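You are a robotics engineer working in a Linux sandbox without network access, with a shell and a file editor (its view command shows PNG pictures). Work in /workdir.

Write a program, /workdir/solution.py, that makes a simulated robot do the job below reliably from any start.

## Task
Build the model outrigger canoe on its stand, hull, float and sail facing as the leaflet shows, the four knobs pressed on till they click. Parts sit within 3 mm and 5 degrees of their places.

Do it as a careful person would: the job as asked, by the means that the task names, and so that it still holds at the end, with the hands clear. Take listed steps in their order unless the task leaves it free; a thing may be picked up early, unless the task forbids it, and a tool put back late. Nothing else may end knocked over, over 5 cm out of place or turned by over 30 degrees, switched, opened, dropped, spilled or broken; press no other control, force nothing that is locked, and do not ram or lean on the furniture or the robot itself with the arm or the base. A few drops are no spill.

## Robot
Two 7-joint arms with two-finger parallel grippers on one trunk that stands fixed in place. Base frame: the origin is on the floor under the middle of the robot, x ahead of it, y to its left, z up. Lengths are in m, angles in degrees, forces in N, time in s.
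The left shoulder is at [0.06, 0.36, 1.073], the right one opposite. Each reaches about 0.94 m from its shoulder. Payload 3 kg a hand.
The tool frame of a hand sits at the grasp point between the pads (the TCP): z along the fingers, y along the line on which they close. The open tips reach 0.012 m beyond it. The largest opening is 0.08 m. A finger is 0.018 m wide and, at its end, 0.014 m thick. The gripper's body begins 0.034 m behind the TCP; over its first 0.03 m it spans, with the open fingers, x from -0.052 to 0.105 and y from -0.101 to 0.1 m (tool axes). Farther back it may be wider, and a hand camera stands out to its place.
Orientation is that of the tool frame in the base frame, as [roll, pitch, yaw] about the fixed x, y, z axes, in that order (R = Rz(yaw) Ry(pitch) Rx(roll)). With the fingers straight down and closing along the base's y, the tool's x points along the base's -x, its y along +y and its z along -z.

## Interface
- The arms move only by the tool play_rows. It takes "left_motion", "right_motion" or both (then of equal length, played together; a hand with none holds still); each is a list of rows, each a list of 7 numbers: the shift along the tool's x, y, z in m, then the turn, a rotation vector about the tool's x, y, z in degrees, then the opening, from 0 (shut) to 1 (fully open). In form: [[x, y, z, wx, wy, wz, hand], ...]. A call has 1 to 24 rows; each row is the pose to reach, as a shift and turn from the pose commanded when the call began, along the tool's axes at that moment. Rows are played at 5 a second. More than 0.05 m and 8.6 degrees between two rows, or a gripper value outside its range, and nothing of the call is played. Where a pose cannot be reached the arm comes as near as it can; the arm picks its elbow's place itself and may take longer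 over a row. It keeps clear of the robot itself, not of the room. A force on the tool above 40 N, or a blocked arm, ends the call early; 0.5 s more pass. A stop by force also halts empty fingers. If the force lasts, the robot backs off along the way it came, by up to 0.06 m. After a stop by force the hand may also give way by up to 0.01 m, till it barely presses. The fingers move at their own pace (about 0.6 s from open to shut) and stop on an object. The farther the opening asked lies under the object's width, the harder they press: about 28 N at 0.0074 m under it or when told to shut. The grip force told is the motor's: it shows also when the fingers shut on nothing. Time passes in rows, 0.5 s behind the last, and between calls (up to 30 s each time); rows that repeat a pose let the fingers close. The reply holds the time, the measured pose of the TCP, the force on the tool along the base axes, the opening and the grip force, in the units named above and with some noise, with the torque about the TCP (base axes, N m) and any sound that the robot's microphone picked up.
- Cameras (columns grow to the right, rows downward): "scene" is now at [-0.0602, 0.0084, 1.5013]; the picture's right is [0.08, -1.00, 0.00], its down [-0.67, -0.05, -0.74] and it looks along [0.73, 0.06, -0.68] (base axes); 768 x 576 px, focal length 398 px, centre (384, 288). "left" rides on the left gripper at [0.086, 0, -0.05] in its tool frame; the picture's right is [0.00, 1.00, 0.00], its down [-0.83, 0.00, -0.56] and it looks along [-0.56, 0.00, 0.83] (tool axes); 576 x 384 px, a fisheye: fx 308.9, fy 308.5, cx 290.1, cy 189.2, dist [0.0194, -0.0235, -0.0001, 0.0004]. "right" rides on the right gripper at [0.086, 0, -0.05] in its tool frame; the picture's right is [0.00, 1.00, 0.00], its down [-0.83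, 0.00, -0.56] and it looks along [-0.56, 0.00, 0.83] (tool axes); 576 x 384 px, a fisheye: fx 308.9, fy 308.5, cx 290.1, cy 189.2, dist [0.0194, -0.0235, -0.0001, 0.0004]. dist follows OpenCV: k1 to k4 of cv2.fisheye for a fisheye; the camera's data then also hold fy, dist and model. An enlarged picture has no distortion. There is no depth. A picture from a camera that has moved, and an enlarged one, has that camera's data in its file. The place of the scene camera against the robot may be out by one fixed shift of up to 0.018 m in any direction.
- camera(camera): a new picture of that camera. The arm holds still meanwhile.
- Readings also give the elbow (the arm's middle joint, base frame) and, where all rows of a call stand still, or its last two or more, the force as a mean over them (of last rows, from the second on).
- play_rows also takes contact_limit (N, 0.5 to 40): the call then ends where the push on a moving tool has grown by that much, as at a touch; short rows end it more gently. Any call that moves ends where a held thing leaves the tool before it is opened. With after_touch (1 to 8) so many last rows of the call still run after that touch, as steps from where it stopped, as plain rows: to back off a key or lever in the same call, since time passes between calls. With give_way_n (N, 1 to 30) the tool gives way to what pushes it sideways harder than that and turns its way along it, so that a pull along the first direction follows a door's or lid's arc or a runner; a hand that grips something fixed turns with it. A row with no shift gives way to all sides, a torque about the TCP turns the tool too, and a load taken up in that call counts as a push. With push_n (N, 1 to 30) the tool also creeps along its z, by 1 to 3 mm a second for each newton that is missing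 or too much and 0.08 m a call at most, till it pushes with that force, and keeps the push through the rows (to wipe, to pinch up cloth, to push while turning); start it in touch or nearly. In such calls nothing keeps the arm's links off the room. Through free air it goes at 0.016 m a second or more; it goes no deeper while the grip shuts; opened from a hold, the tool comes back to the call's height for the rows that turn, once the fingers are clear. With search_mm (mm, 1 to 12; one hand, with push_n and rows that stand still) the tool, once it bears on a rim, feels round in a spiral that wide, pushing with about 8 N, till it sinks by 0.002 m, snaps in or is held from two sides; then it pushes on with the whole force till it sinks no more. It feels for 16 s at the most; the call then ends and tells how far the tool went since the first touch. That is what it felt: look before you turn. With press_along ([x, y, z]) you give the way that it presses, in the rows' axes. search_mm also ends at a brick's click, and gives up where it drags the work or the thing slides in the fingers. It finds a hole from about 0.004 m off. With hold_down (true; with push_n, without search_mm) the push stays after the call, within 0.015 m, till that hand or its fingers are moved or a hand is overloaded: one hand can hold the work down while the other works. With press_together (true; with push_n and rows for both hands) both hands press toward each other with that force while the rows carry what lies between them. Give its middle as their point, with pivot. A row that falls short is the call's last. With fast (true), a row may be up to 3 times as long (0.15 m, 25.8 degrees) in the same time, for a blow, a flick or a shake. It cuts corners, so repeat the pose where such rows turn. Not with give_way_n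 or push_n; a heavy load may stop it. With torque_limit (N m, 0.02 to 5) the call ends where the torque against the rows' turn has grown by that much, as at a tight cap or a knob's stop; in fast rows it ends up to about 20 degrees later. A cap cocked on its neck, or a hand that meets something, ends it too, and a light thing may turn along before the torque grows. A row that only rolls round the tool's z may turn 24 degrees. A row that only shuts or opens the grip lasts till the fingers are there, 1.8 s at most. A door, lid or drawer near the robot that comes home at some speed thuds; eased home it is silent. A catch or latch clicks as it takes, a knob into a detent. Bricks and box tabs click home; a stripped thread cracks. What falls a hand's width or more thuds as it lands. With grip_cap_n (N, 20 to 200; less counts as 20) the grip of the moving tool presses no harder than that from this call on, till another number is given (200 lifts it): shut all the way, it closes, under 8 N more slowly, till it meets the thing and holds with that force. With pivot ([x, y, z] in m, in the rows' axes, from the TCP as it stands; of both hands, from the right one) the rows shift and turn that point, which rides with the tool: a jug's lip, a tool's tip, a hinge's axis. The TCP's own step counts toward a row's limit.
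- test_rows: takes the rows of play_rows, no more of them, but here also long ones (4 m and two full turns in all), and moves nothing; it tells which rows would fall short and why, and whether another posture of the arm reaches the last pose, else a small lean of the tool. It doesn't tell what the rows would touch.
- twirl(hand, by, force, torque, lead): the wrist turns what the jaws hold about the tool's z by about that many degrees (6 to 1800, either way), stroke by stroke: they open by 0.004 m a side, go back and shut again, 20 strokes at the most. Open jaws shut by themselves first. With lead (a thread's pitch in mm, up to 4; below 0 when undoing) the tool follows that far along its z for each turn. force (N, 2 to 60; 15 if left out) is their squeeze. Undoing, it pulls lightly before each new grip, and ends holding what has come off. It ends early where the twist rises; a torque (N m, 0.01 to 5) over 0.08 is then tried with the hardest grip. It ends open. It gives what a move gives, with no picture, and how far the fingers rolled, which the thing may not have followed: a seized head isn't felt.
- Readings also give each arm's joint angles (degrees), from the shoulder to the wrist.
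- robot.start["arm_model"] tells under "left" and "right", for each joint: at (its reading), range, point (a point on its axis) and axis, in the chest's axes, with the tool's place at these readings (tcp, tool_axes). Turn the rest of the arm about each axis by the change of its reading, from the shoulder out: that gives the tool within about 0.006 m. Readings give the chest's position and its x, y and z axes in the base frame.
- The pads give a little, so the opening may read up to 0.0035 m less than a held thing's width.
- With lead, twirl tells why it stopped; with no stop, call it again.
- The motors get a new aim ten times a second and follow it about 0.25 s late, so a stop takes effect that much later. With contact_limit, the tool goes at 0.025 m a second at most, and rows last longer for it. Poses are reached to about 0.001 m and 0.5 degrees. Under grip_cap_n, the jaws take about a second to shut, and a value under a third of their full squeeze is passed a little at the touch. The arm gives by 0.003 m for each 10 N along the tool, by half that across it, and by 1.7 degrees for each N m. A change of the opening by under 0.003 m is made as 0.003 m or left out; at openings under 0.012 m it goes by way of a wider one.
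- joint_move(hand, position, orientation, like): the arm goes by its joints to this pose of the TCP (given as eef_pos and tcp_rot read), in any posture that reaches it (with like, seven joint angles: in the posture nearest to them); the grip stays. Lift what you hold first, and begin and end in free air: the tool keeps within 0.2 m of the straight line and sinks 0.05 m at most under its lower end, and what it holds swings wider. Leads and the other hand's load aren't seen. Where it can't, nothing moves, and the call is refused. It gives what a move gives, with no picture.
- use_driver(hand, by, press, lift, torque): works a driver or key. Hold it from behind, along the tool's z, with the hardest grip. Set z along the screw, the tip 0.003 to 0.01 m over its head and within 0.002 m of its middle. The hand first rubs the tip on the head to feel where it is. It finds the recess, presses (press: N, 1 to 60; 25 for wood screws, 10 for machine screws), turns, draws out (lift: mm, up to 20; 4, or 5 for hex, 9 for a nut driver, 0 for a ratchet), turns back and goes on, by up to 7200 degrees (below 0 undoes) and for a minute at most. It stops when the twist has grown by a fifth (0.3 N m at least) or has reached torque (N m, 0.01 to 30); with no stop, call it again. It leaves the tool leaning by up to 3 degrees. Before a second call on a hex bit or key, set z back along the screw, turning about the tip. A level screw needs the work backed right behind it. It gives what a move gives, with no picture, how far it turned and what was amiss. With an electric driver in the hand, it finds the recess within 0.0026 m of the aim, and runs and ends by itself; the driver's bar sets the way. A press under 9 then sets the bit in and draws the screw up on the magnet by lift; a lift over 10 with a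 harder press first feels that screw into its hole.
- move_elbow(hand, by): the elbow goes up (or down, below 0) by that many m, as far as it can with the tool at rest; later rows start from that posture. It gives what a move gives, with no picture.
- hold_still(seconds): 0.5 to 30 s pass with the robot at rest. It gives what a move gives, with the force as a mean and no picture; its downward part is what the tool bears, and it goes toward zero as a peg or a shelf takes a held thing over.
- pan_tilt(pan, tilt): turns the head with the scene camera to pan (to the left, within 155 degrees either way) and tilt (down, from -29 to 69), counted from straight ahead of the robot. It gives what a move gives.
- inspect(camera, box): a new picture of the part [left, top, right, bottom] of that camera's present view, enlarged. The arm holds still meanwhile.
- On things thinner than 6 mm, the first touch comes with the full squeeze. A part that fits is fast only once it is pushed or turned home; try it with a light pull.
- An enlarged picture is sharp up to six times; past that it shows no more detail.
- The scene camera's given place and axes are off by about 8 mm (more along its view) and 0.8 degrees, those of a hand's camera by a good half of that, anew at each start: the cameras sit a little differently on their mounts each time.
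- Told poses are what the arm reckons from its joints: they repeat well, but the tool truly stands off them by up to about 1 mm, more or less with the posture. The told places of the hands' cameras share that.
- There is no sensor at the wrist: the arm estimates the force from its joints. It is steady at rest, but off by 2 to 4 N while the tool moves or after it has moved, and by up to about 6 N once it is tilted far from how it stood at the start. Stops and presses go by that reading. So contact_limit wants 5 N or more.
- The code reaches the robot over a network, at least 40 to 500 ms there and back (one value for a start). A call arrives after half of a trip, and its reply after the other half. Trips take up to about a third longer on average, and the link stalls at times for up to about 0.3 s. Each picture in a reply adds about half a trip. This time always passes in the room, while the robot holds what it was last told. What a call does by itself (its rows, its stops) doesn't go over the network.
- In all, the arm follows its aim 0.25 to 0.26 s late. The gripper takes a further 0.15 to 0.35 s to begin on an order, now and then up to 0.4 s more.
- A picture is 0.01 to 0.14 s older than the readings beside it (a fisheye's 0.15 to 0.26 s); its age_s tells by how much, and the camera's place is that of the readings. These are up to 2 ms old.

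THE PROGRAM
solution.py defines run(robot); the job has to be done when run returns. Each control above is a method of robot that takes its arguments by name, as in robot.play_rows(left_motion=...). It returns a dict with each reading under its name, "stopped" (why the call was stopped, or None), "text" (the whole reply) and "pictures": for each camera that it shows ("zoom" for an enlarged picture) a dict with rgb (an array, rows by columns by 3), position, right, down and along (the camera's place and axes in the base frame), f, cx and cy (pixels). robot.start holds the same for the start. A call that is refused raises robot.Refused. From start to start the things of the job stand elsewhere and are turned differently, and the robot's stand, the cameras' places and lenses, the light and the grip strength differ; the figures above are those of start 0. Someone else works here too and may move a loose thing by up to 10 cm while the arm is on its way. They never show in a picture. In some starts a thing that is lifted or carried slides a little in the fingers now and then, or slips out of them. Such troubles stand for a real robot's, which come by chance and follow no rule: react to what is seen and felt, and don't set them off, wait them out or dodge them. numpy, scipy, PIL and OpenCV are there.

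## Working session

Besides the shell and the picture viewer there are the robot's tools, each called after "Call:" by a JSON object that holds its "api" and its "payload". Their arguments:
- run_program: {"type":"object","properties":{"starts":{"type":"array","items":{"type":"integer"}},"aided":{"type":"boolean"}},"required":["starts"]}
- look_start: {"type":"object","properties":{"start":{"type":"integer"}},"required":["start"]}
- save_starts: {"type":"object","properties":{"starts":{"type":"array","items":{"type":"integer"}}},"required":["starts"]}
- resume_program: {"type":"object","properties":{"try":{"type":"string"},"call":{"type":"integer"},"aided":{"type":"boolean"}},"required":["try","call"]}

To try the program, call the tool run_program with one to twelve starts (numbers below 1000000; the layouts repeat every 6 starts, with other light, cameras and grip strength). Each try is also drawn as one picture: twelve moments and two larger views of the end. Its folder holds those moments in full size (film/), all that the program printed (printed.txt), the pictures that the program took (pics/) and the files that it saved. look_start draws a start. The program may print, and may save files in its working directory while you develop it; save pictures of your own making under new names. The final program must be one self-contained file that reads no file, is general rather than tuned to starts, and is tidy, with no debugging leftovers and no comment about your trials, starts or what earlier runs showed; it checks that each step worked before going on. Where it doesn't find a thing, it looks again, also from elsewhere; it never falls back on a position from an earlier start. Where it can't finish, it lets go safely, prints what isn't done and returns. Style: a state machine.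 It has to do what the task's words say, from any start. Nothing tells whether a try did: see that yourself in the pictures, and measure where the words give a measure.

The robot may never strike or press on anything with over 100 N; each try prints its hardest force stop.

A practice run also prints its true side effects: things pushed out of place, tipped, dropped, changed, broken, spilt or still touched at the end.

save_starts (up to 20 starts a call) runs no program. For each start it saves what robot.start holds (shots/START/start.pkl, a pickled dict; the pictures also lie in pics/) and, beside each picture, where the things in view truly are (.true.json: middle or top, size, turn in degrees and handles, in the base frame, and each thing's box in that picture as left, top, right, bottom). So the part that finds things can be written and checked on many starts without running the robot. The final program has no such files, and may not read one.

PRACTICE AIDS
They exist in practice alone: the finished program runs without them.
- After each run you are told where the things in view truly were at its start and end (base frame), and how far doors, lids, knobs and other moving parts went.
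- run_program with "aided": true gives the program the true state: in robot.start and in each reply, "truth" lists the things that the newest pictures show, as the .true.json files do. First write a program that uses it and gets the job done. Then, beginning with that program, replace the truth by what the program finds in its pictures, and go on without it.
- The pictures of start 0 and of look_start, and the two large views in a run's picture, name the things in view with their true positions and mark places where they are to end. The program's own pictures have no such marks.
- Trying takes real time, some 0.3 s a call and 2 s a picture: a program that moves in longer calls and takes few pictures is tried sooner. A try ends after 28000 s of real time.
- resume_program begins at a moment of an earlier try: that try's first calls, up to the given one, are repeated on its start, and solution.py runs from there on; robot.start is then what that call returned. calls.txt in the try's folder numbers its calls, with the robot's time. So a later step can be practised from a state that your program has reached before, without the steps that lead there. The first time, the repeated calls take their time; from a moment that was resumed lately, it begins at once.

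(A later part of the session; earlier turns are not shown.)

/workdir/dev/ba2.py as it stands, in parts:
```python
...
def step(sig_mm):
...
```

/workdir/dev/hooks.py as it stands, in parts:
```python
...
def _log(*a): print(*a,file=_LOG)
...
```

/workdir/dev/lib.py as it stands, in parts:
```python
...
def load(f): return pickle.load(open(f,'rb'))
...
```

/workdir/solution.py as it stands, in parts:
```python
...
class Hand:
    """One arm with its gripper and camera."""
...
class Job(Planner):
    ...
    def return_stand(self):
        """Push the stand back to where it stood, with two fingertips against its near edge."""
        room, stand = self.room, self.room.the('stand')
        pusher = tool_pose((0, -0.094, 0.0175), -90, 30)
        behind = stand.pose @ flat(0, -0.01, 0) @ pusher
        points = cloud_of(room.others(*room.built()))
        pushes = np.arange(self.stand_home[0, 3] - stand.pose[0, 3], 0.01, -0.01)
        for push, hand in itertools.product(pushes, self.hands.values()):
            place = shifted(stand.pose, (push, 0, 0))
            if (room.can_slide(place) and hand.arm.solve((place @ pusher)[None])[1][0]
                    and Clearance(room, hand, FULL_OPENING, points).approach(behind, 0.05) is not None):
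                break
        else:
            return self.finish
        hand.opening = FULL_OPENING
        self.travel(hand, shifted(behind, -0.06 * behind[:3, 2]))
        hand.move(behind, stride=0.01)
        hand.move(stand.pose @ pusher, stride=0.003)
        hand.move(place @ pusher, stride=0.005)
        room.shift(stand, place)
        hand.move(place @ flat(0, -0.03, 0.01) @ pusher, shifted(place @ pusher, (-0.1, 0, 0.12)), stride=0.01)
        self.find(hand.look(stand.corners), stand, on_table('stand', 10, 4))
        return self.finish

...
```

View /workdir/pics/ends057.png

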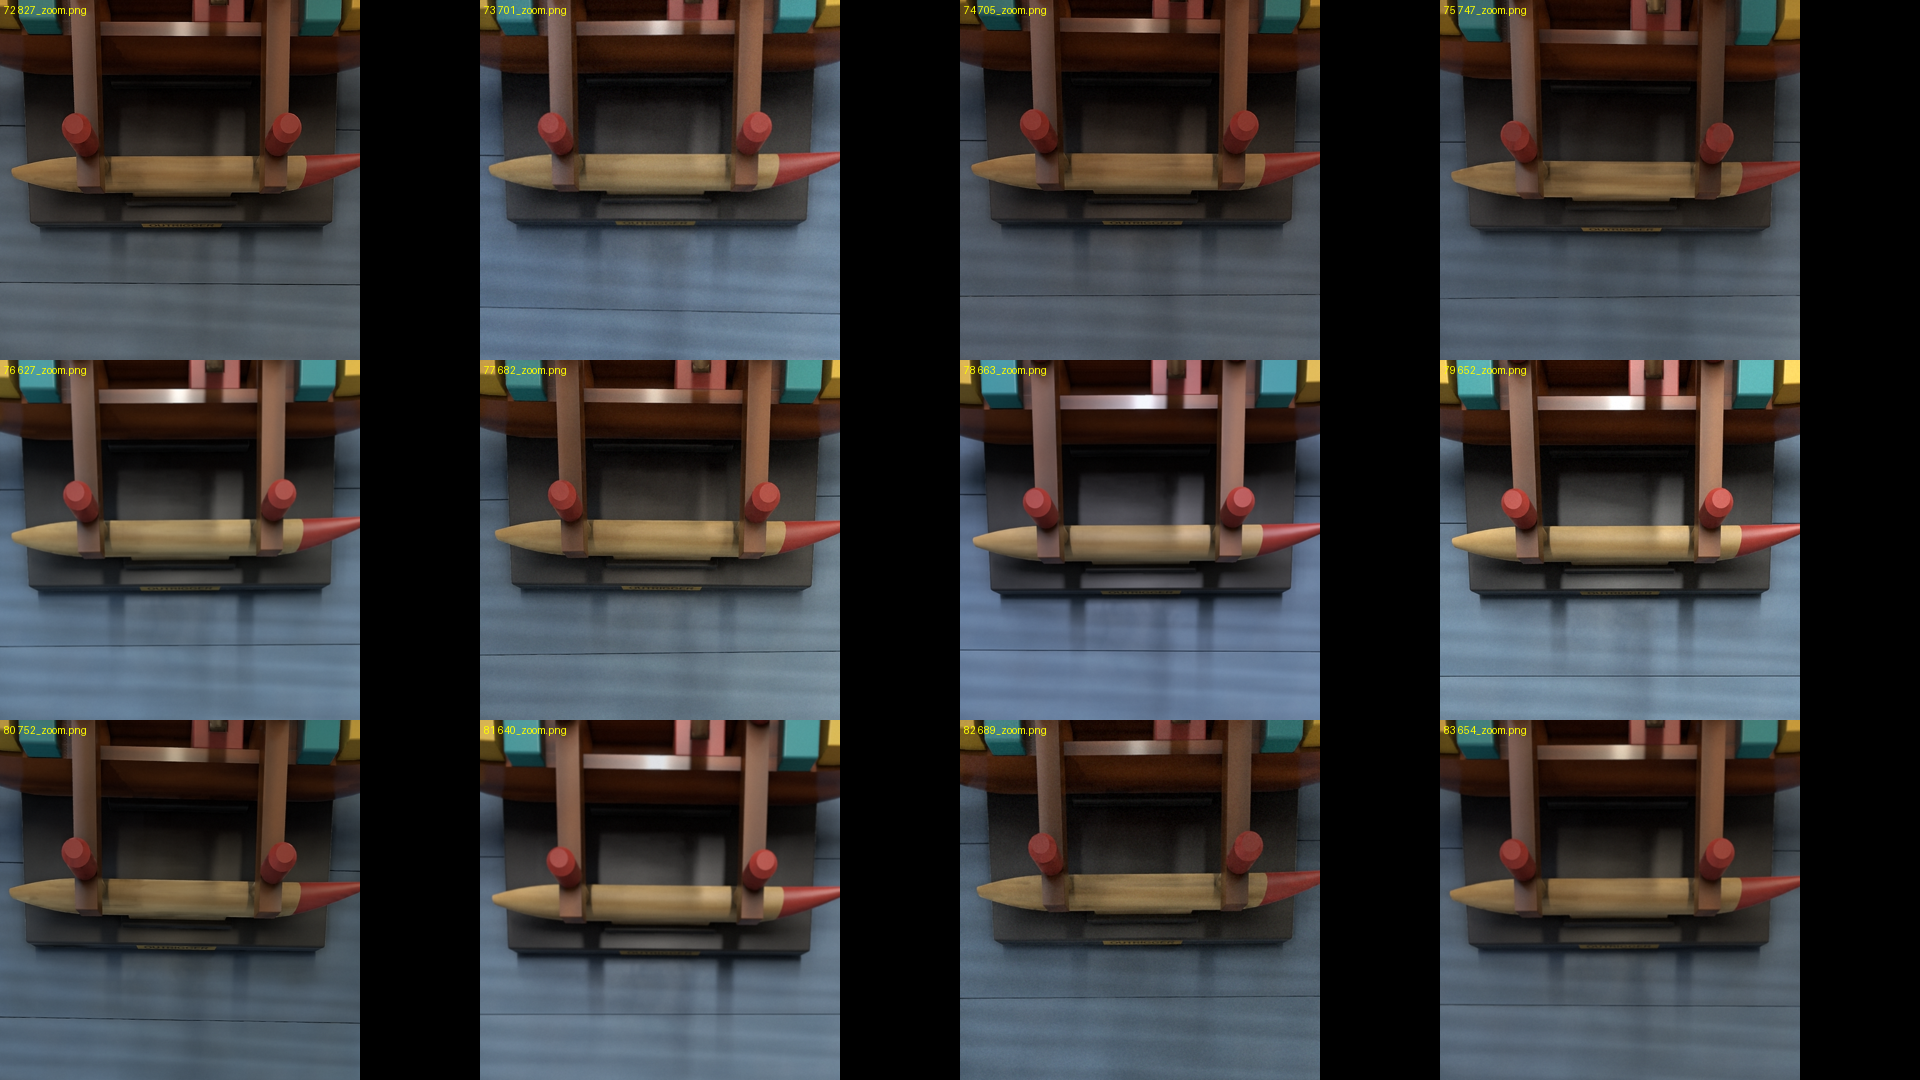

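```bash
cd /workdir; ls shots | head -3; f=$(ls shots/1002/pics/*scene*.true.json); python3 - "$f" <<'EOF'
import json,sys
d=json.load(open(sys.argv[1]))
print(type(d), list(d)[:10] if isinstance(d,dict) else len(d))
items = d if isinstance(d,list) else d.get('things', d)
for t in (items if isinstance(items,list) else items.items()): print(json.dumps(t)[:260])
EOF
ls start0/pics; cat dev/hooks.py | head -80
```

```text
0
1
10
<class 'dict'> ['time_s', 'things']
{"name": "canoe stand", "centre": [0.804, 0.091, 0.751], "size": [0.26, 0.16, 0.023], "yaw": -93.0, "tilt": 0, "foot_top_z": [0.74, 0.763], "box": [337, 271, 427, 312]}
{"name": "canoe hull", "centre": [0.643, 0.061, 0.772], "size": [0.37, 0.048, 0.064], "yaw": -81.0, "tilt": 0, "foot_top_z": [0.74, 0.804], "box": [321, 312, 459, 336]}
{"name": "outrigger float", "centre": [0.865, 0.279, 0.772], "size": [0.25, 0.024, 0.064], "yaw": 0.0, "tilt": 0, "foot_top_z": [0.74, 0.804], "box": [318, 260, 333, 300]}
{"name": "canoe sail", "centre": [0.852, -0.254, 0.859], "size": [0.129, 0.012, 0.225], "yaw": 155.0, "tilt": 2, "foot_top_z": [0.745, 0.973], "box": [490, 218, 516, 292]}
{"name": "deck cover", "centre": [0.826, 0.349, 0.763], "size": [0.096, 0.042, 0.047], "yaw": 163.0, "tilt": 0, "foot_top_z": [0.74, 0.787], "box": [292, 272, 316, 292]}
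{"name": "canoe seat", "centre": [0.606, 0.308, 0.749], "size": [0.022, 0.048, 0.019], "yaw": -85.0, "tilt": 0, "foot_top_z": [0.74, 0.759], "box": [293, 327, 304, 342]}
{"name": "cross boom", "centre": [0.788, -0.094, 0.745], "size": [0.145, 0.014, 0.01], "yaw": -10.0, "tilt": 0, "foot_top_z": [0.74, 0.75], "box": [439, 281, 450, 312]}
{"name": "deck cover", "centre": [0.842, 0.443, 0.763], "size": [0.096, 0.042, 0.047], "yaw": 35.0, "tilt": 0, "foot_top_z": [0.74, 0.787], "box": [267, 262, 287, 291]}
{"name": "canoe seat", "centre": [0.707, 0.399, 0.749], "size": [0.022, 0.048, 0.019], "yaw": -92.0, "tilt": 0, "foot_top_z": [0.74, 0.759], "box": [270, 300, 283, 314]}
{"name": "cross boom", "centre": [0.809, -0.151, 0.745], "size": [0.145, 0.014, 0.01], "yaw": 2.0, "tilt": 0, "foot_top_z": [0.74, 0.75], "box": [459, 277, 469, 311]}
{"name": "boom knob", "centre": [0.655, -0.194, 0.747], "size": [0.016, 0.016, 0.015], "yaw": 160.0, "tilt": 0, "foot_top_z": [0.74, 0.755], "box": [481, 328, 487, 335]}
{"name": "boom knob", "centre": [0.641, -0.245, 0.747], "size": [0.016, 0.016, 0.015], "yaw": 145.0, "tilt": 0, "foot_top_z": [0.74, 0.755], "box": [500, 333, 507, 340]}
{"name": "boom knob", "centre": [0.697, -0.166, 0.747], "size": [0.016, 0.016, 0.015], "yaw": 165.0, "tilt": 0, "foot_top_z": [0.74, 0.755], "box": [469, 316, 475, 323]}
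{"name": "boom knob", "centre": [0.706, -0.224, 0.747], "size": [0.016, 0.016, 0.015], "yaw": 162.0, "tilt": 0, "foot_top_z": [0.74, 0.755], "box": [489, 315, 496, 322]}
000_left.json
000_left.png
000_right.json
000_right.png
000_scene.json
000_scene.png
# ======== development hooks (not part of the final program) ========
import pickle, time, traceback
from PIL import Image
np.set_printoptions(precision=2,suppress=True,linewidth=170)
_LOG=open('log.txt','w',buffering=1); _N=dict(call=0,view=0,job=None,last=None)
def _log(*a): print(*a,file=_LOG)
def _mm(d): return (d*[1e3,1e3,1e3,1/DEG,1/DEG,1/DEG]).round(2)
_say=say
def say(*w):
    _log('SAY',*[x for x in w if '\n' not in str(x)])
    if not str(w[0]).startswith((' ','time')) and '\n' not in str(w[0]): _say(*w)
_call=Hand.call
def _c(self,name,**kw):
    _N['call']+=1
    try: r=_call(self,name,**kw)
    except Dropped:
        _log(f"c{_N['call']} DROP",self.side,(self.pose[:3,3]*1e3).round(1),self.readings['text'].split('\n')[-1][:80]); raise
    if name not in('inspect','hold_still'):
        m=kw.get(self.side+'_motion'); t=r['text']; extra=[l for l in t.split('\n') if not l.startswith(('left_','right_','time_s','chest','head pan','left j','right j'))]
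        _log(f"c{_N['call']} {r['time_s']} {name} {self.side[0]}",len(m) if m else '',{k:v for k,v in kw.items() if 'motion' not in k and name!='joint_move'} or '',(self.pose[:3,3]*1e3).round(1),'yaw %.0f'%(heading(self.pose)/DEG),'F',self.force,'w %.1f g %.0f'%(self.width*1e3,r[self.side+'_grip_force']),'j3 %.0f j7 %.0f ey %.2f'%(*(self.joints[[2,6]]/DEG),r[self.side+'_elbow'][1]),' | '.join(extra))
    return r
Hand.call=_c
def _flush():
    v=_N['last']
    if v is None: return
    _N['last']=None; im=v.rgb.copy()
    for kind,pose,scene,_ in v.fits:
        for u,w in Outline(v,SHAPES[kind],pose,scene,4).pixels: cv2.circle(im,(int(u*16),int(w*16)),8,(0,255,0),-1,cv2.LINE_AA,4)
    Image.fromarray(im).save('v%03d.jpg'%v.n,quality=88)
    pickle.dump(dict(png=cv2.imencode('.png',v.rgb)[1],f=v.f,cx=v.centre[0]+.5,cy=v.centre[1]+.5,pose=v.pose,balance=v.balance,tcp=v.tcp,width=v.width,side=v.side,things=v.things,fits=[(k,p,e) for k,p,s,e in v.fits],call=v.call),open('v%03d.pkl'%v.n,'wb'))
_look=Hand.look
def _l(self,*a,**k):
    _flush(); v=_look(self,*a,**k); _N['view']+=1; v.n=_N['view']; v.fits=[]; v.tcp=self.pose; v.width=self.width; v.side=self.side; v.call=_N['call']; _N['last']=v
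    v.things=[(t.kind,t.pose,t.step and t.step.name) for t in _N['job'].room.things]; _log(f"c{_N['call']} view {v.n} {self.side} f={v.f:.0f}"); return v
Hand.look=_l
_sight=sight
def sight(view,thing,spread,scene):
    f=_sight(view,thing,spread,scene); view.fits.append((thing.kind,f.pose,scene,(thing.pose,spread)))
    if _N['job'].state_name not in('survey','review'): _log(f'   fit {thing.kind} q {f.quality:.2f} p {f.proof:.2f} c {f.colour:.2f} n {f.points:.0f} d',_mm(difference(f.pose,thing.pose)),'at',(f.pose[:3,3]*1e3).round(1),'%.1f'%yaw_of(f.pose),(f.pose[:2,2]/DEG).round(1))
    return f

_rec=recognise
def recognise(room,views,kind,g):
    t=_rec(room,views,kind,g)
    _log('   RECOGNISE',kind,[v.n for v in views],t and ((t.middle*1e3).round(1),'lean %.0f'%lean_of(t.pose),t.astray))
    if t:
        for v in views:
            v.fits.append((kind,t.pose,room.scene(),None)); _N['last']=v; _flush()
    return t
def _wrap(name):
    fn=getattr(Job,name)
    def w(self):
        self.state_name=name; _log(f"== {name} {self.step.name if self.step else ''} (call {_N['call']}, {time.process_time():.0f}s cpu)")
        pickle.dump(_snapshot(self),open(f"s{_N['call']:04d}_{name}.pkl",'wb'))
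        r=fn(self)
        if name in('enter','align'): _log('   MISS',self.step.kind,name,r.__name__,'probe',self.attempt,(turn('z',-heading(self.hand.pose)/DEG)@self.miss()*1e3).round(2))
        if name in('survey','review'):
            for t in self.room.things: _log('   ',t.kind,(t.middle*1e3).round(),round(yaw_of(t.pose)),round(lean_of(t.pose)),t.step and t.step.name,'ASTRAY'*t.astray)
            _log('    table',self.room.height,self.room.front,self.room.right,self.room.left)
        return r
    w.__name__=name; setattr(Job,name,w)
import inspect as _insp
_src=[n for n,f in vars(Job).items() if callable(f)]
for _n in _src[_src.index('calibrate'):]:
    if _n!='set_aside': _wrap(_n)
def _snapshot(job):
    def enc(x):
        if isinstance(x,Hand): return ('H',x.side)
        if isinstance(x,Step): return ('S',STEPS.index(x))
        if isinstance(x,Thing): return ('T',job.room.things.index(x)) if x in job.room.things else ('X',{k:enc(v) for k,v in vars(x).items()})
        if isinstance(x,Plan): return ('P',{k:enc(v) for k,v in vars(x).items()})
        if isinstance(x,Load): return ('L',{k:enc(v) for k,v in vars(x).items()})
        return ('V',x)
    return dict(things=[{k:enc(v) for k,v in vars(t).items()} for t in job.room.things],room={k:v for k,v in vars(job.room).items() if k!='things'},
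        job={k:enc(v) for k,v in vars(job).items() if k not in('hands','room') and not callable(v)},hands={s:dict(trust=enc(h.trust),mount=enc(h.mount),balance=enc(h.balance),opening=enc(h.opening),load=enc(h.load)) for s,h in job.hands.items()},
        start={k:v for k,v in _N['start'].items() if k in('arm_model','chest position','chest axes')},lens={s:{k:(v if k!='rgb' else np.zeros(v.shape[:2]+(0,))) for k,v in h.lens.items()} for s,h in job.hands.items()},call=_N['call'],
        readings={k:v for k,v in job.hands['left'].readings.items() if k.startswith(('left','right'))})
def _restore(job,snap):
    def dec(e):
        if e is None: return None
```

View /workdir/start0/pics/000_scene.png

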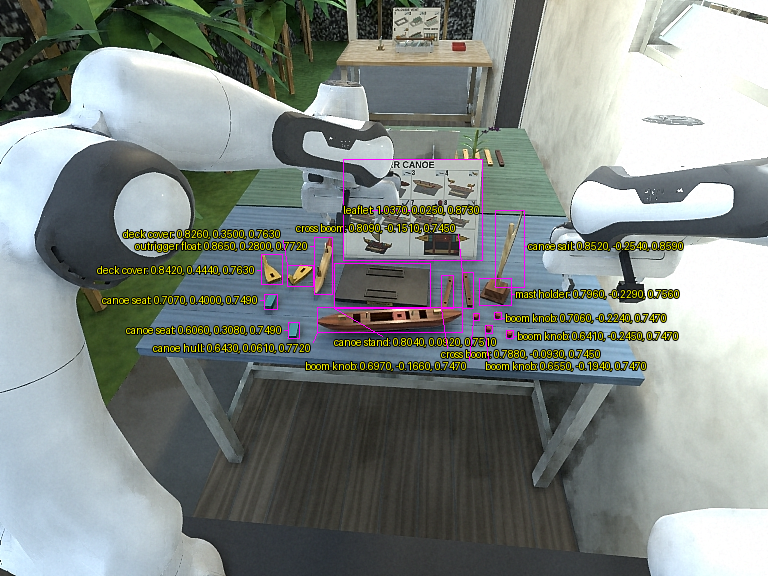

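```bash
cd /workdir; cp solution.py dev/final_057.py; sed -n 80,140p dev/hooks.py; cat dev/build.py; cat > dev/truthlog.py <<'EOF'
# ---- dev: log the true poses in aided runs
_call2=Hand.call
def _c2(self,name,**kw):
    r=_call2(self,name,**kw)
    if name=='inspect' and r.get('truth'):
        t=r['truth']; t=t.get('things',t) if isinstance(t,dict) else t
        job=_N['job']
        _log('   TRUTH',job.state_name,'|',job.step.name if job.step else '','|',__import__('json').dumps(t,default=str))
    return r
Hand.call=_c2
EOF
grep -h -A6 "== check bow cover\|== check stern cover" runs/053_start6[0-5]/log.txt | grep "fit cover"
```

```text
        if e is None: return None
        t,x=e
        return job.hands[x] if t=='H' else STEPS[x] if t=='S' else job.room.things[x] if t=='T' else Plan(**{k:dec(v) for k,v in x.items()}) if t=='P' else Load(**{k:dec(v) for k,v in x.items()}) if t=='L' else Thing(**{k:dec(v) for k,v in x.items()}) if t=='X' else x
    vars(job.room).update(snap['room']); job.room.things=[Thing(**{k:dec(v) for k,v in t.items()}) for t in snap['things']]
    for k,v in snap['job'].items(): setattr(job,k,dec(v))
    for s,d in snap['hands'].items():
        for k,v in d.items(): setattr(job.hands[s],k,dec(v))
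_RESUME=None
def run(robot):
    snap=None
    if _RESUME:
        import base64; snap=pickle.loads(base64.b64decode(_RESUME))
        robot.start.update(snap['start']); robot.start['pictures']=snap['lens']; _N['call']=snap['call']
    _N['start']=robot.start; job=_N['job']=Job(robot); job.state_name=''
    if snap:
        _restore(job,snap); job.calibrate=getattr(job,job.state_name)
    try: job.run()
    except Exception: _log(traceback.format_exc()); raise
    finally: _flush()
"""build.py [final] | [resume snapshot.pkl] [extra files]"""
import glob,sys,base64
text=''.join(open(f).read() for f in sorted(glob.glob('/workdir/src/*.py'))).rstrip()+'\n'
args=sys.argv[1:]
if args[:1]!=['final']:
    text+='\n\n'+open('/workdir/dev/hooks.py').read()
    for a in args:
        if a.endswith('.pkl'): text+='\n_RESUME=%r\n'%base64.b64encode(open(a,'rb').read())
        else: text+='\n\n'+open(a).read()
open('/workdir/solution.py','w').write(text); compile(text,'solution.py','exec'); print(text.count('\n'),'lines')
   fit cover q 0.91 p 0.89 c 1.00 n 236 d [-0.21  0.12 -0.76  1.25 -0.21 -0.95] at [668.  -53.4 802.2] -91.2 [-0.2 -1.3]
   fit cover q 0.87 p 0.86 c 1.00 n 281 d [ 0.52 -0.25 -0.87 -0.12  0.35 -1.21] at [668.6 240.9 802.1] 89.3 [0.3 0.1]
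   fit cover q 0.89 p 0.87 c 0.99 n 280 d [ 0.22  0.43 -0.77  0.07  0.21  0.14] at [670.1 -75.  802.2] -90.2 [ 0.2 -0.1]
   fit cover q 0.89 p 0.88 c 1.00 n 282 d [-0.15 -0.39 -0.58 -0.08 -0.14  0.57] at [670.4 219.2 802.4] 90.3 [-0.1  0.1]
   fit cover q 0.89 p 0.89 c 0.99 n 238 d [ 0.35  0.16 -1.41  0.41 -0.06 -0.2 ] at [669.5 -73.  801.6] -90.1 [-0.1 -0.4]
   fit cover q 0.82 p 0.80 c 0.99 n 243 d [ 0.06 -0.44 -0.36  0.2  -0.06  0.21] at [671.1 222.6 802.5] 89.8 [-0.1 -0.2]
   fit cover q 0.90 p 0.89 c 0.99 n 236 d [-0.18 -0.36 -0.53  0.55  0.06 -0.39] at [671.9 -49.3 802.4] -89.4 [ 0.1 -0.6]
   fit cover q 0.91 p 0.89 c 0.99 n 238 d [ 0.34  0.23 -0.43 -0.26  0.05  0.11] at [669.4 246.3 802.5] 90.9 [0.  0.3]
   fit cover q 0.88 p 0.86 c 1.00 n 296 d [-0.05 -0.09 -0.52  0.86 -0.24  0.09] at [669.5 -43.5 802.4] -89.9 [-0.2 -0.9]
   fit cover q 0.90 p 0.88 c 1.00 n 231 d [ 0.12  0.22 -0.52 -0.93  0.15  0.51] at [671.2 251.2 802.4] 90.1 [0.1 0.9]
   fit cover q 0.88 p 0.87 c 1.00 n 283 d [ 0.05  0.2  -0.52  0.67 -0.19 -0.16] at [669.9 -56.2 802.4] -89.8 [-0.2 -0.7]
   fit cover q 0.90 p 0.88 c 0.99 n 253 d [ 0.16  0.   -0.42 -0.09  0.09 -0.36] at [669.9 237.4 802.6] 90.0 [0.1 0.1]
```

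```bash
cd /workdir; python3 dev/build.py dev/truthlog.py
```

```text
2554 lines
```

Call:
{"api": "run_program", "payload": {"starts": [74,77,79,81], "aided": true}}

```text
start 74: the program ran to its end; ended at 1137 s after 693 calls; force stops 0; side effects: none; picture: runs/058_start74/film.png
truly, at the start (base frame, m): canoe stand middle [0.812, 0.076, 0.751], turned -86.0 degrees; canoe hull middle [0.673, 0.027, 0.772], turned -91.0 degrees; outrigger float middle [0.95, 0.273, 0.772], turned 5.0 degrees; canoe sail middle [0.861, -0.255, 0.859], turned 171.0 degrees; deck cover middle [0.785, 0.361, 0.763], turned 176.0 degrees; canoe seat middle [0.649, 0.298, 0.749], turned -108.0 degrees; cross boom middle [0.805, -0.115, 0.745], turned -2.0 degrees; deck cover middle [0.894, 0.451, 0.763], turned 29.0 degrees; canoe seat middle [0.66, 0.367, 0.749], turned -65.0 degrees; cross boom middle [0.828, -0.168, 0.745], turned 6.0 degrees; boom knob middle [0.623, -0.209, 0.747], turned -152.0 degrees; boom knob middle [0.708, -0.278, 0.747], turned -169.0 degrees; boom knob middle [0.613, -0.061, 0.747], turned -162.0 degrees; boom knob middle [0.672, -0.231, 0.747], turned 158.0 degrees
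truly, at the end (base frame, m): canoe stand middle [0.814, 0.075, 0.751], turned -90.0 degrees; canoe hull middle [0.858, 0.076, 0.789], turned -90.0 degrees; outrigger float middle [0.763, 0.075, 0.789], turned -90.0 degrees; canoe sail middle [0.858, 0.114, 0.889], turned -90.0 degrees; deck cover middle [0.858, -0.072, 0.826], turned -90.0 degrees; canoe seat middle [0.857, 0.16, 0.802], turned 90.0 degrees; cross boom middle [0.811, 0.018, 0.808], turned 0.0 degrees; deck cover middle [0.857, 0.223, 0.826], turned 91.0 degrees; canoe seat middle [0.858, -0.009, 0.802], turned -90.0 degrees; cross boom middle [0.81, 0.132, 0.808], turned 1.0 degrees; boom knob middle [0.763, 0.017, 0.821], turned -149.0 degrees; boom knob middle [0.858, 0.018, 0.821], turned -154.0 degrees; boom knob middle [0.858, 0.134, 0.821], turned -178.0 degrees; boom knob middle [0.763, 0.133, 0.821], turned 155.0 degrees
Trouble: the knob is not where it was
The canoe is built.

start 77: the program ran to its end; ended at 993 s after 634 calls; force stops 0; side effects: none; picture: runs/058_start77/film.png
truly, at the start (base frame, m): canoe stand middle [0.806, 0.091, 0.751], turned -95.0 degrees; canoe hull middle [0.654, 0.05, 0.772], turned -95.0 degrees; outrigger float middle [0.806, 0.269, 0.772], turned 2.0 degrees; canoe sail middle [0.859, -0.279, 0.859], turned -175.0 degrees; deck cover middle [0.791, 0.345, 0.763], turned 170.0 degrees; canoe seat middle [0.631, 0.345, 0.749], turned -79.0 degrees; cross boom middle [0.801, -0.088, 0.745], turned 0.0 degrees; deck cover middle [0.804, 0.453, 0.763], turned 34.0 degrees; canoe seat middle [0.668, 0.4, 0.749], turned -81.0 degrees; cross boom middle [0.855, -0.143, 0.745], turned 6.0 degrees; boom knob middle [0.755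, -0.181, 0.747], turned -156.0 degrees; boom knob middle [0.629, -0.207, 0.747], turned 170.0 degrees; boom knob middle [0.807, -0.208, 0.747], turned -161.0 degrees; boom knob middle [0.673, -0.229, 0.747], turned 167.0 degrees; mast holder middle [0.798, -0.284, 0.756], turned -175.0 degrees
truly, at the end (base frame, m): canoe stand middle [0.809, 0.091, 0.751], turned -90.0 degrees; canoe hull middle [0.853, 0.091, 0.789], turned -90.0 degrees; outrigger float middle [0.758, 0.09, 0.789], turned -90.0 degrees; canoe sail middle [0.853, 0.129, 0.889], turned -90.0 degrees; deck cover middle [0.852, 0.238, 0.826], turned 91.0 degrees; canoe seat middle [0.853, 0.175, 0.802], turned 90.0 degrees; cross boom middle [0.805, 0.033, 0.808], turned 0.0 degrees; deck cover middle [0.852, -0.056, 0.826], turned -91.0 degrees; canoe seat middle [0.853, 0.006, 0.802], turned -90.0 degrees; cross boom middle [0.805, 0.148, 0.808], turned 1.0 degrees; boom knob middle [0.758, 0.032, 0.821], turned -102.0 degrees; boom knob middle [0.853, 0.033, 0.821], turned -170.0 degrees; boom knob middle [0.758, 0.148, 0.821], turned -66.0 degrees; boom knob middle [0.853, 0.149, 0.821], turned -178.0 degrees
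Trouble: the stand is not where it was
The canoe is built.

start 79: the program ran to its end; ended at 929 s after 584 calls; force stops 0; side effects: none; picture: runs/058_start79/film.png
truly, at the start (base frame, m): canoe stand middle [0.829, 0.074, 0.751], turned -77.0 degrees; canoe hull middle [0.624, 0.056, 0.772], turned -91.0 degrees; outrigger float middle [0.813, 0.268, 0.772], turned -1.0 degrees; canoe sail middle [0.85, -0.277, 0.859], turned 153.0 degrees; deck cover middle [0.874, 0.345, 0.763], turned -153.0 degrees; canoe seat middle [0.78, 0.332, 0.749], turned -109.0 degrees; cross boom middle [0.802, -0.105, 0.745], turned -8.0 degrees; deck cover middle [0.804, 0.46, 0.763], turned 37.0 degrees; canoe seat middle [0.63, 0.388, 0.749], turned -99.0 degrees; cross boom middle [0.805, -0.15, 0.745], turned 2.0 degrees; boom knob middle [0.598, -0.184, 0.747], turned 168.0 degrees; boom knob middle [0.681, -0.155, 0.747], turned 169.0 degrees; boom knob middle [0.636, -0.168, 0.747], turned 179.0 degrees; boom knob middle [0.667, -0.217, 0.747], turned 169.0 degrees; mast holder middle [0.796, -0.249, 0.756], turned 153.0 degrees
truly, at the end (base frame, m): canoe stand middle [0.825, 0.072, 0.751], turned -90.0 degrees; canoe hull middle [0.869, 0.072, 0.789], turned -90.0 degrees; outrigger float middle [0.774, 0.072, 0.789], turned -90.0 degrees; canoe sail middle [0.869, 0.11, 0.889], turned -90.0 degrees; deck cover middle [0.869, 0.219, 0.826], turned 91.0 degrees; canoe seat middle [0.868, -0.013, 0.802], turned 90.0 degrees; cross boom middle [0.821, 0.014, 0.808], turned 0.0 degrees; deck cover middle [0.868, -0.076, 0.826], turned -91.0 degrees; canoe seat middle [0.869, 0.156, 0.802], turned -90.0 degrees; cross boom middle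 [0.822, 0.129, 0.808], turned 0.0 degrees; boom knob middle [0.869, 0.014, 0.821], turned -175.0 degrees; boom knob middle [0.775, 0.13, 0.821], turned 98.0 degrees; boom knob middle [0.774, 0.014, 0.821], turned -68.0 degrees; boom knob middle [0.87, 0.13, 0.821], turned 171.0 degrees
The canoe is built.

start 81: the program ran to its end; ended at 1058 s after 700 calls; force stops 0; side effects: none; picture: runs/058_start81/film.png
truly, at the start (base frame, m): canoe stand middle [0.808, 0.098, 0.751], turned -98.0 degrees; canoe hull middle [0.662, 0.077, 0.772], turned -91.0 degrees; outrigger float middle [0.843, 0.269, 0.772], turned -2.0 degrees; canoe sail middle [0.89, -0.255, 0.859], turned 152.0 degrees; deck cover middle [0.823, 0.354, 0.763], turned -171.0 degrees; canoe seat middle [0.615, 0.337, 0.749], turned -80.0 degrees; cross boom middle [0.871, -0.083, 0.745], turned 0.0 degrees; deck cover middle [0.722, 0.469, 0.763], turned 18.0 degrees; canoe seat middle [0.825, 0.443, 0.749], turned -130.0 degrees; cross boom middle [0.795, -0.152, 0.745], turned 1.0 degrees; boom knob middle [0.579, -0.171, 0.747], turned -155.0 degrees; boom knob middle [0.742, -0.294, 0.747], turned -170.0 degrees; boom knob middle [0.722, -0.078, 0.747], turned -142.0 degrees; boom knob middle [0.675, -0.149, 0.747], turned 158.0 degrees
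truly, at the end (base frame, m): canoe stand middle [0.804, 0.101, 0.751], turned -90.0 degrees; canoe hull middle [0.848, 0.101, 0.789], turned -90.0 degrees; outrigger float middle [0.753, 0.101, 0.789], turned -90.0 degrees; canoe sail middle [0.849, 0.139, 0.889], turned -90.0 degrees; deck cover middle [0.849, 0.248, 0.826], turned 90.0 degrees; canoe seat middle [0.848, 0.186, 0.802], turned 89.0 degrees; cross boom middle [0.801, 0.159, 0.808], turned 0.0 degrees; deck cover middle [0.847, -0.046, 0.826], turned -91.0 degrees; canoe seat middle [0.848, 0.016, 0.802], turned 89.0 degrees; cross boom middle [0.8, 0.044, 0.808], turned 0.0 degrees; boom knob middle [0.849, 0.159, 0.821], turned 178.0 degrees; boom knob middle [0.848, 0.043, 0.821], turned -147.0 degrees; boom knob middle [0.754, 0.159, 0.821], turned 137.0 degrees; boom knob middle [0.753, 0.043, 0.821], turned 131.0 degrees
The canoe is built.
```

```bash
cd /workdir; grep -m2 TRUTH runs/058_start74/log.txt | cut -c1-600; cat > dev/drift.py <<'EOF'
import sys, json, glob, numpy as np
for d in sys.argv[1:]:
    print('#', d); last=None; known={}
    for l in open(d+'/log.txt'):
        if 'TRUTH' not in l: continue
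        head, step, js = l.split('|', 2); T=json.loads(js)
        get=lambda n:[(round(t['centre'][0]*1e3),round(t['centre'][1]*1e3),round(t['yaw']),t.get('tilt')) for t in T if t['name']==n and (n=='canoe stand' or t['centre'][2]>0.78)]
        row=[get(n) for n in ('canoe stand','canoe hull','outrigger float','deck cover')]
        st=head.split()[1]
        if st in ('check','press','return_stand','bring') :
            print(f'{st:12s}{step[:24]:25s}', *[' '.join('%d,%d,%d'%p[:3] for p in r) or '-' for r in row], sep=' | ')
EOF
python3 dev/drift.py runs/058_start79 runs/058_start81 | cut -c1-150
```

```text
   TRUTH calibrate |  | [{"name": "canoe stand", "centre": [0.812, 0.076, 0.751], "size": [0.26, 0.16, 0.023], "yaw": -86.0, "tilt": 0, "foot_top_z": [0.74, 0.763]}, {"name": "canoe hull", "centre": [0.673, 0.027, 0.772], "size": [0.37, 0.048, 0.064], "yaw": -91.0, "tilt": 0, "foot_top_z": [0.74, 0.804]}, {"name": "outrigger float", "centre": [0.95, 0.273, 0.772], "size": [0.25, 0.024, 0.064], "yaw": 5.0, "tilt": 0, "foot_top_z": [0.74, 0.804]}, {"name": "canoe sail", "centre": [0.861, -0.255, 0.859], "size": [0.129, 0.012, 0.225], "yaw": 171.0, "tilt": 2, "foot_top_z": [0.745, 0.973]}, {"name
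   TRUTH calibrate |  | [{"name": "canoe stand", "centre": [0.812, 0.076, 0.751], "size": [0.26, 0.16, 0.023], "yaw": -86.0, "tilt": 0, "foot_top_z": [0.74, 0.763]}, {"name": "canoe hull", "centre": [0.673, 0.027, 0.772], "size": [0.37, 0.048, 0.064], "yaw": -91.0, "tilt": 0, "foot_top_z": [0.74, 0.804]}, {"name": "outrigger float", "centre": [0.95, 0.273, 0.772], "size": [0.25, 0.024, 0.064], "yaw": 5.0, "tilt": 0, "foot_top_z": [0.74, 0.804]}, {"name": "canoe sail", "centre": [0.861, -0.255, 0.859], "size": [0.129, 0.012, 0.225], "yaw": 171.0, "tilt": 2, "foot_top_z": [0.745, 0.973]}, {"name
# runs/058_start79
bring        hull                     | 624,72,-90 | 501,32,-90 | - | -
bring        hull                     | 624,72,-90 | 740,30,-90 | - | -
bring        hull                     | 624,72,-90 | 668,72,-90 | - | -
check        hull                     | 624,72,-90 | 669,72,-90 | - | -
bring        float                    | 624,72,-90 | 669,72,-90 | 572,71,-90 | -
check        float                    | 624,72,-90 | 669,72,-90 | 574,72,-89 | -
bring        bow cover                | 624,72,-90 | 669,72,-90 | 574,72,-89 | 671,-77,-90
check        bow cover                | 624,72,-90 | 669,72,-90 | 574,72,-89 | 671,-76,-89
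bring        stern cover              | 624,72,-90 | 669,72,-90 | 574,72,-89 | 668,222,90 671,-76,-89
check        stern cover              | 624,72,-90 | 669,72,-90 | 574,72,-89 | 668,219,90 671,-76,-89
bring        bow seat                 | 624,72,-90 | 669,72,-90 | 574,72,-89 | 668,219,90 671,-76,-89
check        bow seat                 | 624,72,-90 | 669,72,-90 | 574,72,-89 | 668,219,91 671,-76,-89
bring        stern seat               | 624,72,-90 | 669,72,-90 | 574,72,-89 | 668,219,91 671,-76,-89
check        stern seat               | 624,72,-90 | 669,72,-90 | 574,72,-89 | 668,219,91 671,-76,-89
bring        bow boom                 | 624,72,-90 | 669,72,-90 | 574,72,-89 | 668,219,91 671,-76,-89
check        bow boom                 | 624,72,-90 | 669,72,-90 | 574,72,-89 | 668,219,91 671,-76,-89
bring        stern boom               | 624,72,-90 | 669,72,-90 | 574,72,-89 | 668,219,91 671,-76,-89
check        stern boom               | 624,72,-90 | 669,72,-90 | 574,72,-90 | 668,219,90 671,-76,-89
bring        bow knob of the hull     | 624,72,-90 | 669,72,-90 | 574,72,-90 | 668,219,90 671,-76,-89
press        bow knob of the hull     | 624,72,-90 | 669,72,-90 | 574,72,-90 | 668,219,91 671,-76,-89
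bring        stern knob of the hull   | 624,72,-90 | 669,72,-90 | 574,72,-90 | 668,220,91 671,-76,-89
press        stern knob of the hull   | 624,72,-90 | 669,72,-90 | 574,72,-90 | 668,220,91 671,-76,-89
bring        bow knob of the float    | 624,72,-90 | 669,72,-90 | 574,72,-90 | 669,220,90 670,-76,-90
press        bow knob of the float    | 624,72,-90 | 669,72,-90 | 574,72,-90 | 669,220,90 670,-76,-90
bring        stern knob of the float  | 624,72,-90 | 669,72,-90 | 574,72,-90 | 669,220,90 670,-76,-90
press        stern knob of the float  | 624,72,-90 | 669,72,-90 | 575,72,-90 | 669,220,90 670,-76,-90
bring        sail                     | 624,72,-90 | 669,72,-90 | 574,71,-90 | 669,220,90 670,-76,-90
bring        sail                     | 624,72,-90 | 669,72,-90 | 574,71,-90 | 669,220,90 670,-76,-90
check        sail                     | 624,72,-90 | 669,72,-90 | 574,71,-90 | 669,220,90 670,-76,-90
return_stand sail                     | 825,72,-90 | 869,72,-90 | 774,72,-90 | 869,219,91 868,-76,-91
# runs/058_start81
bring        hull                     | 624,101,-90 | 498,62,-90 | - | -
bring        hull                     | 624,101,-90 | 739,62,-90 | - | -
bring        hull                     | 624,101,-90 | 670,101,-90 | - | -
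check        hull                     | 624,101,-90 | 670,101,-90 | - | -
bring        float                    | 624,101,-90 | 670,101,-90 | 575,99,-90 | -
check        float                    | 624,101,-90 | 670,101,-90 | 574,101,-90 | -
bring        bow cover                | 624,101,-90 | 670,101,-90 | 574,101,-90 | 670,-47,-90
check        bow cover                | 624,101,-90 | 670,101,-90 | 574,101,-90 | 670,-47,-90
bring        stern cover              | 624,101,-90 | 670,101,-90 | 574,101,-90 | 671,250,90 670,-47,-90
check        stern cover              | 624,101,-90 | 670,101,-90 | 574,101,-90 | 669,249,90 670,-47,-90
bring        bow seat                 | 624,101,-90 | 670,101,-90 | 574,101,-90 | 669,249,90 670,-47,-90
check        bow seat                 | 624,101,-90 | 670,101,-90 | 574,101,-90 | 669,249,90 670,-47,-90
bring        stern seat               | 624,101,-90 | 670,101,-90 | 574,101,-90 | 669,249,90 670,-47,-90
check        stern seat               | 624,101,-90 | 669,101,-90 | 574,101,-90 | 669,249,90 670,-47,-90
bring        bow boom                 | 624,101,-90 | 669,101,-90 | 574,101,-90 | 669,249,90 670,-47,-90
check        bow boom                 | 624,101,-90 | 669,101,-90 | 574,101,-90 | 669,249,90 670,-47,-90
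bring        stern boom               | 624,101,-90 | 669,101,-90 | 574,101,-90 | 669,249,90 670,-47,-90
check        stern boom               | 624,101,-90 | 670,101,-90 | 574,101,-90 | 669,249,90 670,-47,-90
bring        bow knob of the hull     | 624,101,-90 | 670,101,-90 | 574,101,-90 | 669,249,90 670,-47,-90
press        bow knob of the hull     | 624,101,-90 | 670,101,-90 | 574,101,-90 | 669,249,90 670,-47,-90
bring        stern knob of the hull   | 624,101,-90 | 670,101,-90 | 574,101,-90 | 669,249,90 671,-47,-90
press        stern knob of the hull   | 624,101,-90 | 670,101,-90 | 574,101,-90 | 669,249,90 671,-47,-90
bring        bow knob of the float    | 624,101,-90 | 670,101,-90 | 574,101,-90 | 670,249,90 671,-47,-90
press        bow knob of the float    | 624,101,-90 | 670,101,-90 | 574,101,-90 | 670,249,90 671,-46,-90
bring        stern knob of the float  | 624,101,-90 | 670,101,-90 | 574,101,-90 | 670,249,90 671,-46,-90
press        stern knob of the float  | 624,101,-90 | 670,101,-90 | 574,100,-90 | 670,249,90 671,-47,-90
bring        sail                     | 624,101,-90 | 670,101,-90 | 574,100,-90 | 670,249,90 671,-47,-90
bring        sail                     | 624,101,-90 | 670,101,-90 | 574,100,-90 | 670,249,90 671,-47,-90
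check        sail                     | 624,101,-90 | 670,101,-90 | 574,100,-90 | 670,249,90 671,-47,-90
return_stand sail                     | 804,101,-90 | 848,101,-90 | 753,101,-90 | 849,248,90 847,-46,-91
```

```bash
cd /workdir; sed -n '/== return_stand/,$p' runs/058_start81/log.txt | grep -v TRUTH | cut -c1-170; ls runs/058_start81/*return_stand* runs/058_start79/*return_stand* runs/058_start74/*return_stand* runs/058_start77/*return_stand*; grep -n -B3 -A8 "SAY Trouble" runs/058_start77/log.txt | grep -v TRUTH | cut -c1-200
```

```text
== return_stand sail (call 680, 185s cpu)
c681 1018.7 play_rows r 6  [ 572.1   80.2 1038.4] yaw 83 F [ 0.6 -1.4 -1.5] w 80.0 g 0 j3 12 j7 -42 ey -0.25 
c682 1020.6 play_rows r 6  [536.6  89.7 975. ] yaw 124 F [-0.3 -0.5 -1. ] w 80.0 g 0 j3 19 j7 -78 ey -0.25 
c683 1021.9 joint_move r   [536.3  89.6 974.7] yaw 124 F [-0.4 -1.1 -1.7] w 80.0 g 0 j3 -0 j7 -84 ey -0.22 
c684 1024.0 play_rows r 7  [502.   98.2 911. ] yaw 166 F [-0.3 -0.4 -1.7] w 80.0 g 0 j3 6 j7 -118 ey -0.22 
c685 1025.6 play_rows r 4  [489.1 100.5 850. ] yaw -180 F [ 0.5 -0.4 -0.5] w 80.0 g 0 j3 -2 j7 -113 ey -0.19 
c686 1027.0 play_rows r 3  [490.2 100.8 809.3] yaw 180 F [ 1.3 -0.5 -0.4] w 80.0 g 0 j3 -24 j7 -84 ey -0.14 
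c687 1028.3 joint_move r   [490.4 100.6 809.4] yaw 180 F [-1.2 -1.6 -0.8] w 80.0 g 0 j3 -12 j7 -76 ey -0.16 
c688 1029.5 joint_move r   [490.2 101.  809.5] yaw 180 F [-0.5 -0.8 -2. ] w 80.0 g 0 j3 0 j7 -72 ey -0.18 
c689 1031.4 play_rows r 6  [519.4 100.6 757.1] yaw -180 F [-0.5 -1.1 -1. ] w 80.0 g 0 j3 -2 j7 -70 ey -0.16 
c690 1032.9 play_rows r 4  [530.3 101.4 758.1] yaw -180 F [-0.7 -1.7  1.1] w 80.0 g 0 j3 -2 j7 -72 ey -0.16 
c691 1037.6 play_rows r 20  [628.8 101.1 758.4] yaw -180 F [-4.4 -1.1 -0.7] w 80.0 g 0 j3 3 j7 -89 ey -0.18 
c692 1041.5 play_rows r 16  [709.9  99.6 758. ] yaw 180 F [-4.7 -1.7 -0.9] w 80.0 g 0 j3 8 j7 -104 ey -0.19 
c693 1045.7 play_rows r 18  [610.2 100.9 877.3] yaw 180 F [ 1.  -0.4 -1.5] w 80.0 g 0 j3 9 j7 -95 ey -0.21 
c695 view 139 right f=396
   fit stand q 0.54 p 0.53 c 0.86 n 345 d [ 1.72  0.83  0.06 -0.01  0.02 -0.45] at [805.5 101.7 740.1] -90.4 [0. 0.]
== finish sail (call 695, 188s cpu)
c696 1050.3 play_rows r 6  [575.8  17.7 923.9] yaw 148 F [ 0.6  0.  -0.4] w 80.0 g 0 j3 10 j7 -78 ey -0.24 
c697 1052.4 play_rows r 7  [536.3 -79.9 957.4] yaw 109 F [ 0.1 -1.6 -1.8] w 80.0 g 0 j3 8 j7 -59 ey -0.28 
c698 1054.3 play_rows r 6  [ 494.5 -178.3  990. ] yaw 70 F [ 0.7  0.9 -1.3] w 80.0 g 0 j3 3 j7 -39 ey -0.33 
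c699 1056.4 play_rows r 7  [ 453.9 -278.  1023.3] yaw 32 F [ 0.6  1.2 -1.4] w 80.0 g 0 j3 -2 j7 -18 ey -0.37 
c700 1058.2 play_rows r 6  [ 420.4 -360.  1049.8] yaw 0 F [ 1.2 -2.4 -1.7] w 80.0 g 0 j3 -6 j7 3 ey -0.38 
SAY The canoe is built.
runs/058_start74/s0673_return_stand.pkl
runs/058_start77/s0613_return_stand.pkl
runs/058_start79/s0568_return_stand.pkl
runs/058_start81/s0680_return_stand.pkl
81-c54 view 11 left f=261
82-   fit stand q 0.14 p 0.11 c 0.58 n 643 d [-2.57  0.47 -1.06  0.01 -0.   -0.88] at [803.7  91.8 739. ] -96.5 [0.  0.1]
83:SAY Trouble: the stand is not where it was
84-== recover hull (call 54, 26s cpu)
85-c55 93.1 play_rows l 5  [756.1  96.1 835.5] yaw -95 F [-1.4  1.9 -0.8] w 45.0 g 0 j3 6 j7 -72 ey 0.27 
86-c56 94.8 play_rows r 5  [ 606.9 -278.7  853.5] yaw 90 F [ 1.8 -0.6 -1.6] w 48.0 g 35 j3 6 j7 -79 ey -0.34 
87-== put_down hull (call 56, 26s cpu)
88-c57 99.0 play_rows l 6  [674.8 217.8 940.9] yaw -70 F [ 0.7 -0.3  0. ] w 45.0 g 0 j3 2 j7 -57 ey 0.32 
89-c58 100.9 play_rows l 6  [ 551.7  398.7 1000.6] yaw -32 F [ 1.1 -0.8  0.7] w 45.0 g 0 j3 -8 j7 -36 ey 0.37 
90-c59 102.6 play_rows l 5  [ 451.4  549.7 1050.5] yaw -0 F [0.3 1.4 0.4] w 45.0 g 0 j3 -18 j7 -21 ey 0.38 
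91-c60 104.0 joint_move l   [ 451.4  549.9 1050.4] yaw -1 F [ 0.5  0.9 -0.4] w 45.0 g 0 j3 -1 j7 -26 ey 0.35 
```

```bash
cd /workdir; python3 dev/build.py runs/058_start81/s0680_return_stand.pkl; sed -i 's/hand.move(place @ pusher, stride=0.005)/hand.move(place @ pusher, stride=0.002)/' solution.py; grep -n "place @ pusher, stride" solution.py
```

```text
2544 lines
2386:        hand.move(place @ pusher, stride=0.002)
```

Call:
{"api": "resume_program", "payload": {"try": "058_start81", "call": 680, "aided": true}}

```text
start 81: the program ran to its end; ended at 1071 s after 24 calls; force stops 0; side effects: none; picture: runs/059_start81/film.png
truly, at the start (base frame, m): canoe stand middle [0.808, 0.098, 0.751], turned -98.0 degrees; canoe hull middle [0.662, 0.077, 0.772], turned -91.0 degrees; outrigger float middle [0.843, 0.269, 0.772], turned -2.0 degrees; canoe sail middle [0.89, -0.255, 0.859], turned 152.0 degrees; deck cover middle [0.823, 0.354, 0.763], turned -171.0 degrees; canoe seat middle [0.615, 0.337, 0.749], turned -80.0 degrees; cross boom middle [0.871, -0.083, 0.745], turned 0.0 degrees; deck cover middle [0.722, 0.469, 0.763], turned 18.0 degrees; canoe seat middle [0.825, 0.443, 0.749], turned -130.0 degrees; cross boom middle [0.795, -0.152, 0.745], turned 1.0 degrees; boom knob middle [0.579, -0.171, 0.747], turned -155.0 degrees; boom knob middle [0.742, -0.294, 0.747], turned -170.0 degrees; boom knob middle [0.722, -0.078, 0.747], turned -142.0 degrees; boom knob middle [0.675, -0.149, 0.747], turned 158.0 degrees
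truly, at the end (base frame, m): canoe stand middle [0.803, 0.101, 0.751], turned -90.0 degrees; canoe hull middle [0.848, 0.101, 0.789], turned -90.0 degrees; outrigger float middle [0.753, 0.101, 0.789], turned -90.0 degrees; canoe sail middle [0.848, 0.139, 0.889], turned -90.0 degrees; deck cover middle [0.847, 0.249, 0.826], turned 93.0 degrees; canoe seat middle [0.848, 0.186, 0.802], turned 90.0 degrees; cross boom middle [0.8, 0.158, 0.808], turned 0.0 degrees; deck cover middle [0.846, -0.046, 0.826], turned -93.0 degrees; canoe seat middle [0.847, 0.017, 0.802], turned 90.0 degrees; cross boom middle [0.799, 0.044, 0.808], turned 0.0 degrees; boom knob middle [0.848, 0.159, 0.821], turned 178.0 degrees; boom knob middle [0.848, 0.043, 0.821], turned -147.0 degrees; boom knob middle [0.753, 0.159, 0.821], turned 137.0 degrees; boom knob middle [0.753, 0.043, 0.821], turned 131.0 degrees
The canoe is built.
```

```bash
cd /workdir; python3 dev/build.py runs/058_start81/s0680_return_stand.pkl; sed -i 's/hand.move(place @ pusher, stride=0.005)/hand.move(place @ pusher, stride=0.012)/' solution.py; grep -n "place @ pusher, stride" solution.py
```

```text
2544 lines
2386:        hand.move(place @ pusher, stride=0.012)
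```

Call:
{"api": "resume_program", "payload": {"try": "058_start81", "call": 680, "aided": true}}

```text
start 81: the program ran to its end; ended at 1052 s after 19 calls; force stops 0; side effects: none; picture: runs/060_start81/film.png
truly, at the start (base frame, m): canoe stand middle [0.808, 0.098, 0.751], turned -98.0 degrees; canoe hull middle [0.662, 0.077, 0.772], turned -91.0 degrees; outrigger float middle [0.843, 0.269, 0.772], turned -2.0 degrees; canoe sail middle [0.89, -0.255, 0.859], turned 152.0 degrees; deck cover middle [0.823, 0.354, 0.763], turned -171.0 degrees; canoe seat middle [0.615, 0.337, 0.749], turned -80.0 degrees; cross boom middle [0.871, -0.083, 0.745], turned 0.0 degrees; deck cover middle [0.722, 0.469, 0.763], turned 18.0 degrees; canoe seat middle [0.825, 0.443, 0.749], turned -130.0 degrees; cross boom middle [0.795, -0.152, 0.745], turned 1.0 degrees; boom knob middle [0.579, -0.171, 0.747], turned -155.0 degrees; boom knob middle [0.742, -0.294, 0.747], turned -170.0 degrees; boom knob middle [0.722, -0.078, 0.747], turned -142.0 degrees; boom knob middle [0.675, -0.149, 0.747], turned 158.0 degrees
truly, at the end (base frame, m): canoe stand middle [0.803, 0.102, 0.751], turned -90.0 degrees; canoe hull middle [0.848, 0.102, 0.789], turned -90.0 degrees; outrigger float middle [0.753, 0.102, 0.789], turned -90.0 degrees; canoe sail middle [0.849, 0.14, 0.889], turned -90.0 degrees; deck cover middle [0.849, 0.25, 0.826], turned 90.0 degrees; canoe seat middle [0.848, 0.187, 0.802], turned 90.0 degrees; cross boom middle [0.801, 0.16, 0.808], turned 0.0 degrees; deck cover middle [0.848, -0.045, 0.826], turned -90.0 degrees; canoe seat middle [0.848, 0.017, 0.802], turned 89.0 degrees; cross boom middle [0.801,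 0.044, 0.808], turned 0.0 degrees; boom knob middle [0.848, 0.16, 0.821], turned 178.0 degrees; boom knob middle [0.848, 0.044, 0.821], turned -147.0 degrees; boom knob middle [0.753, 0.16, 0.821], turned 137.0 degrees; boom knob middle [0.753, 0.044, 0.821], turned 131.0 degrees
The canoe is built.
```

```bash
cd /workdir; sed -i 's/hand.move(place @ pusher, stride=0.012)/hand.move(place @ pusher, stride=0.02)/' solution.py; grep -n "place @ pusher, stride" solution.py
```

```text
2386:        hand.move(place @ pusher, stride=0.02)
```

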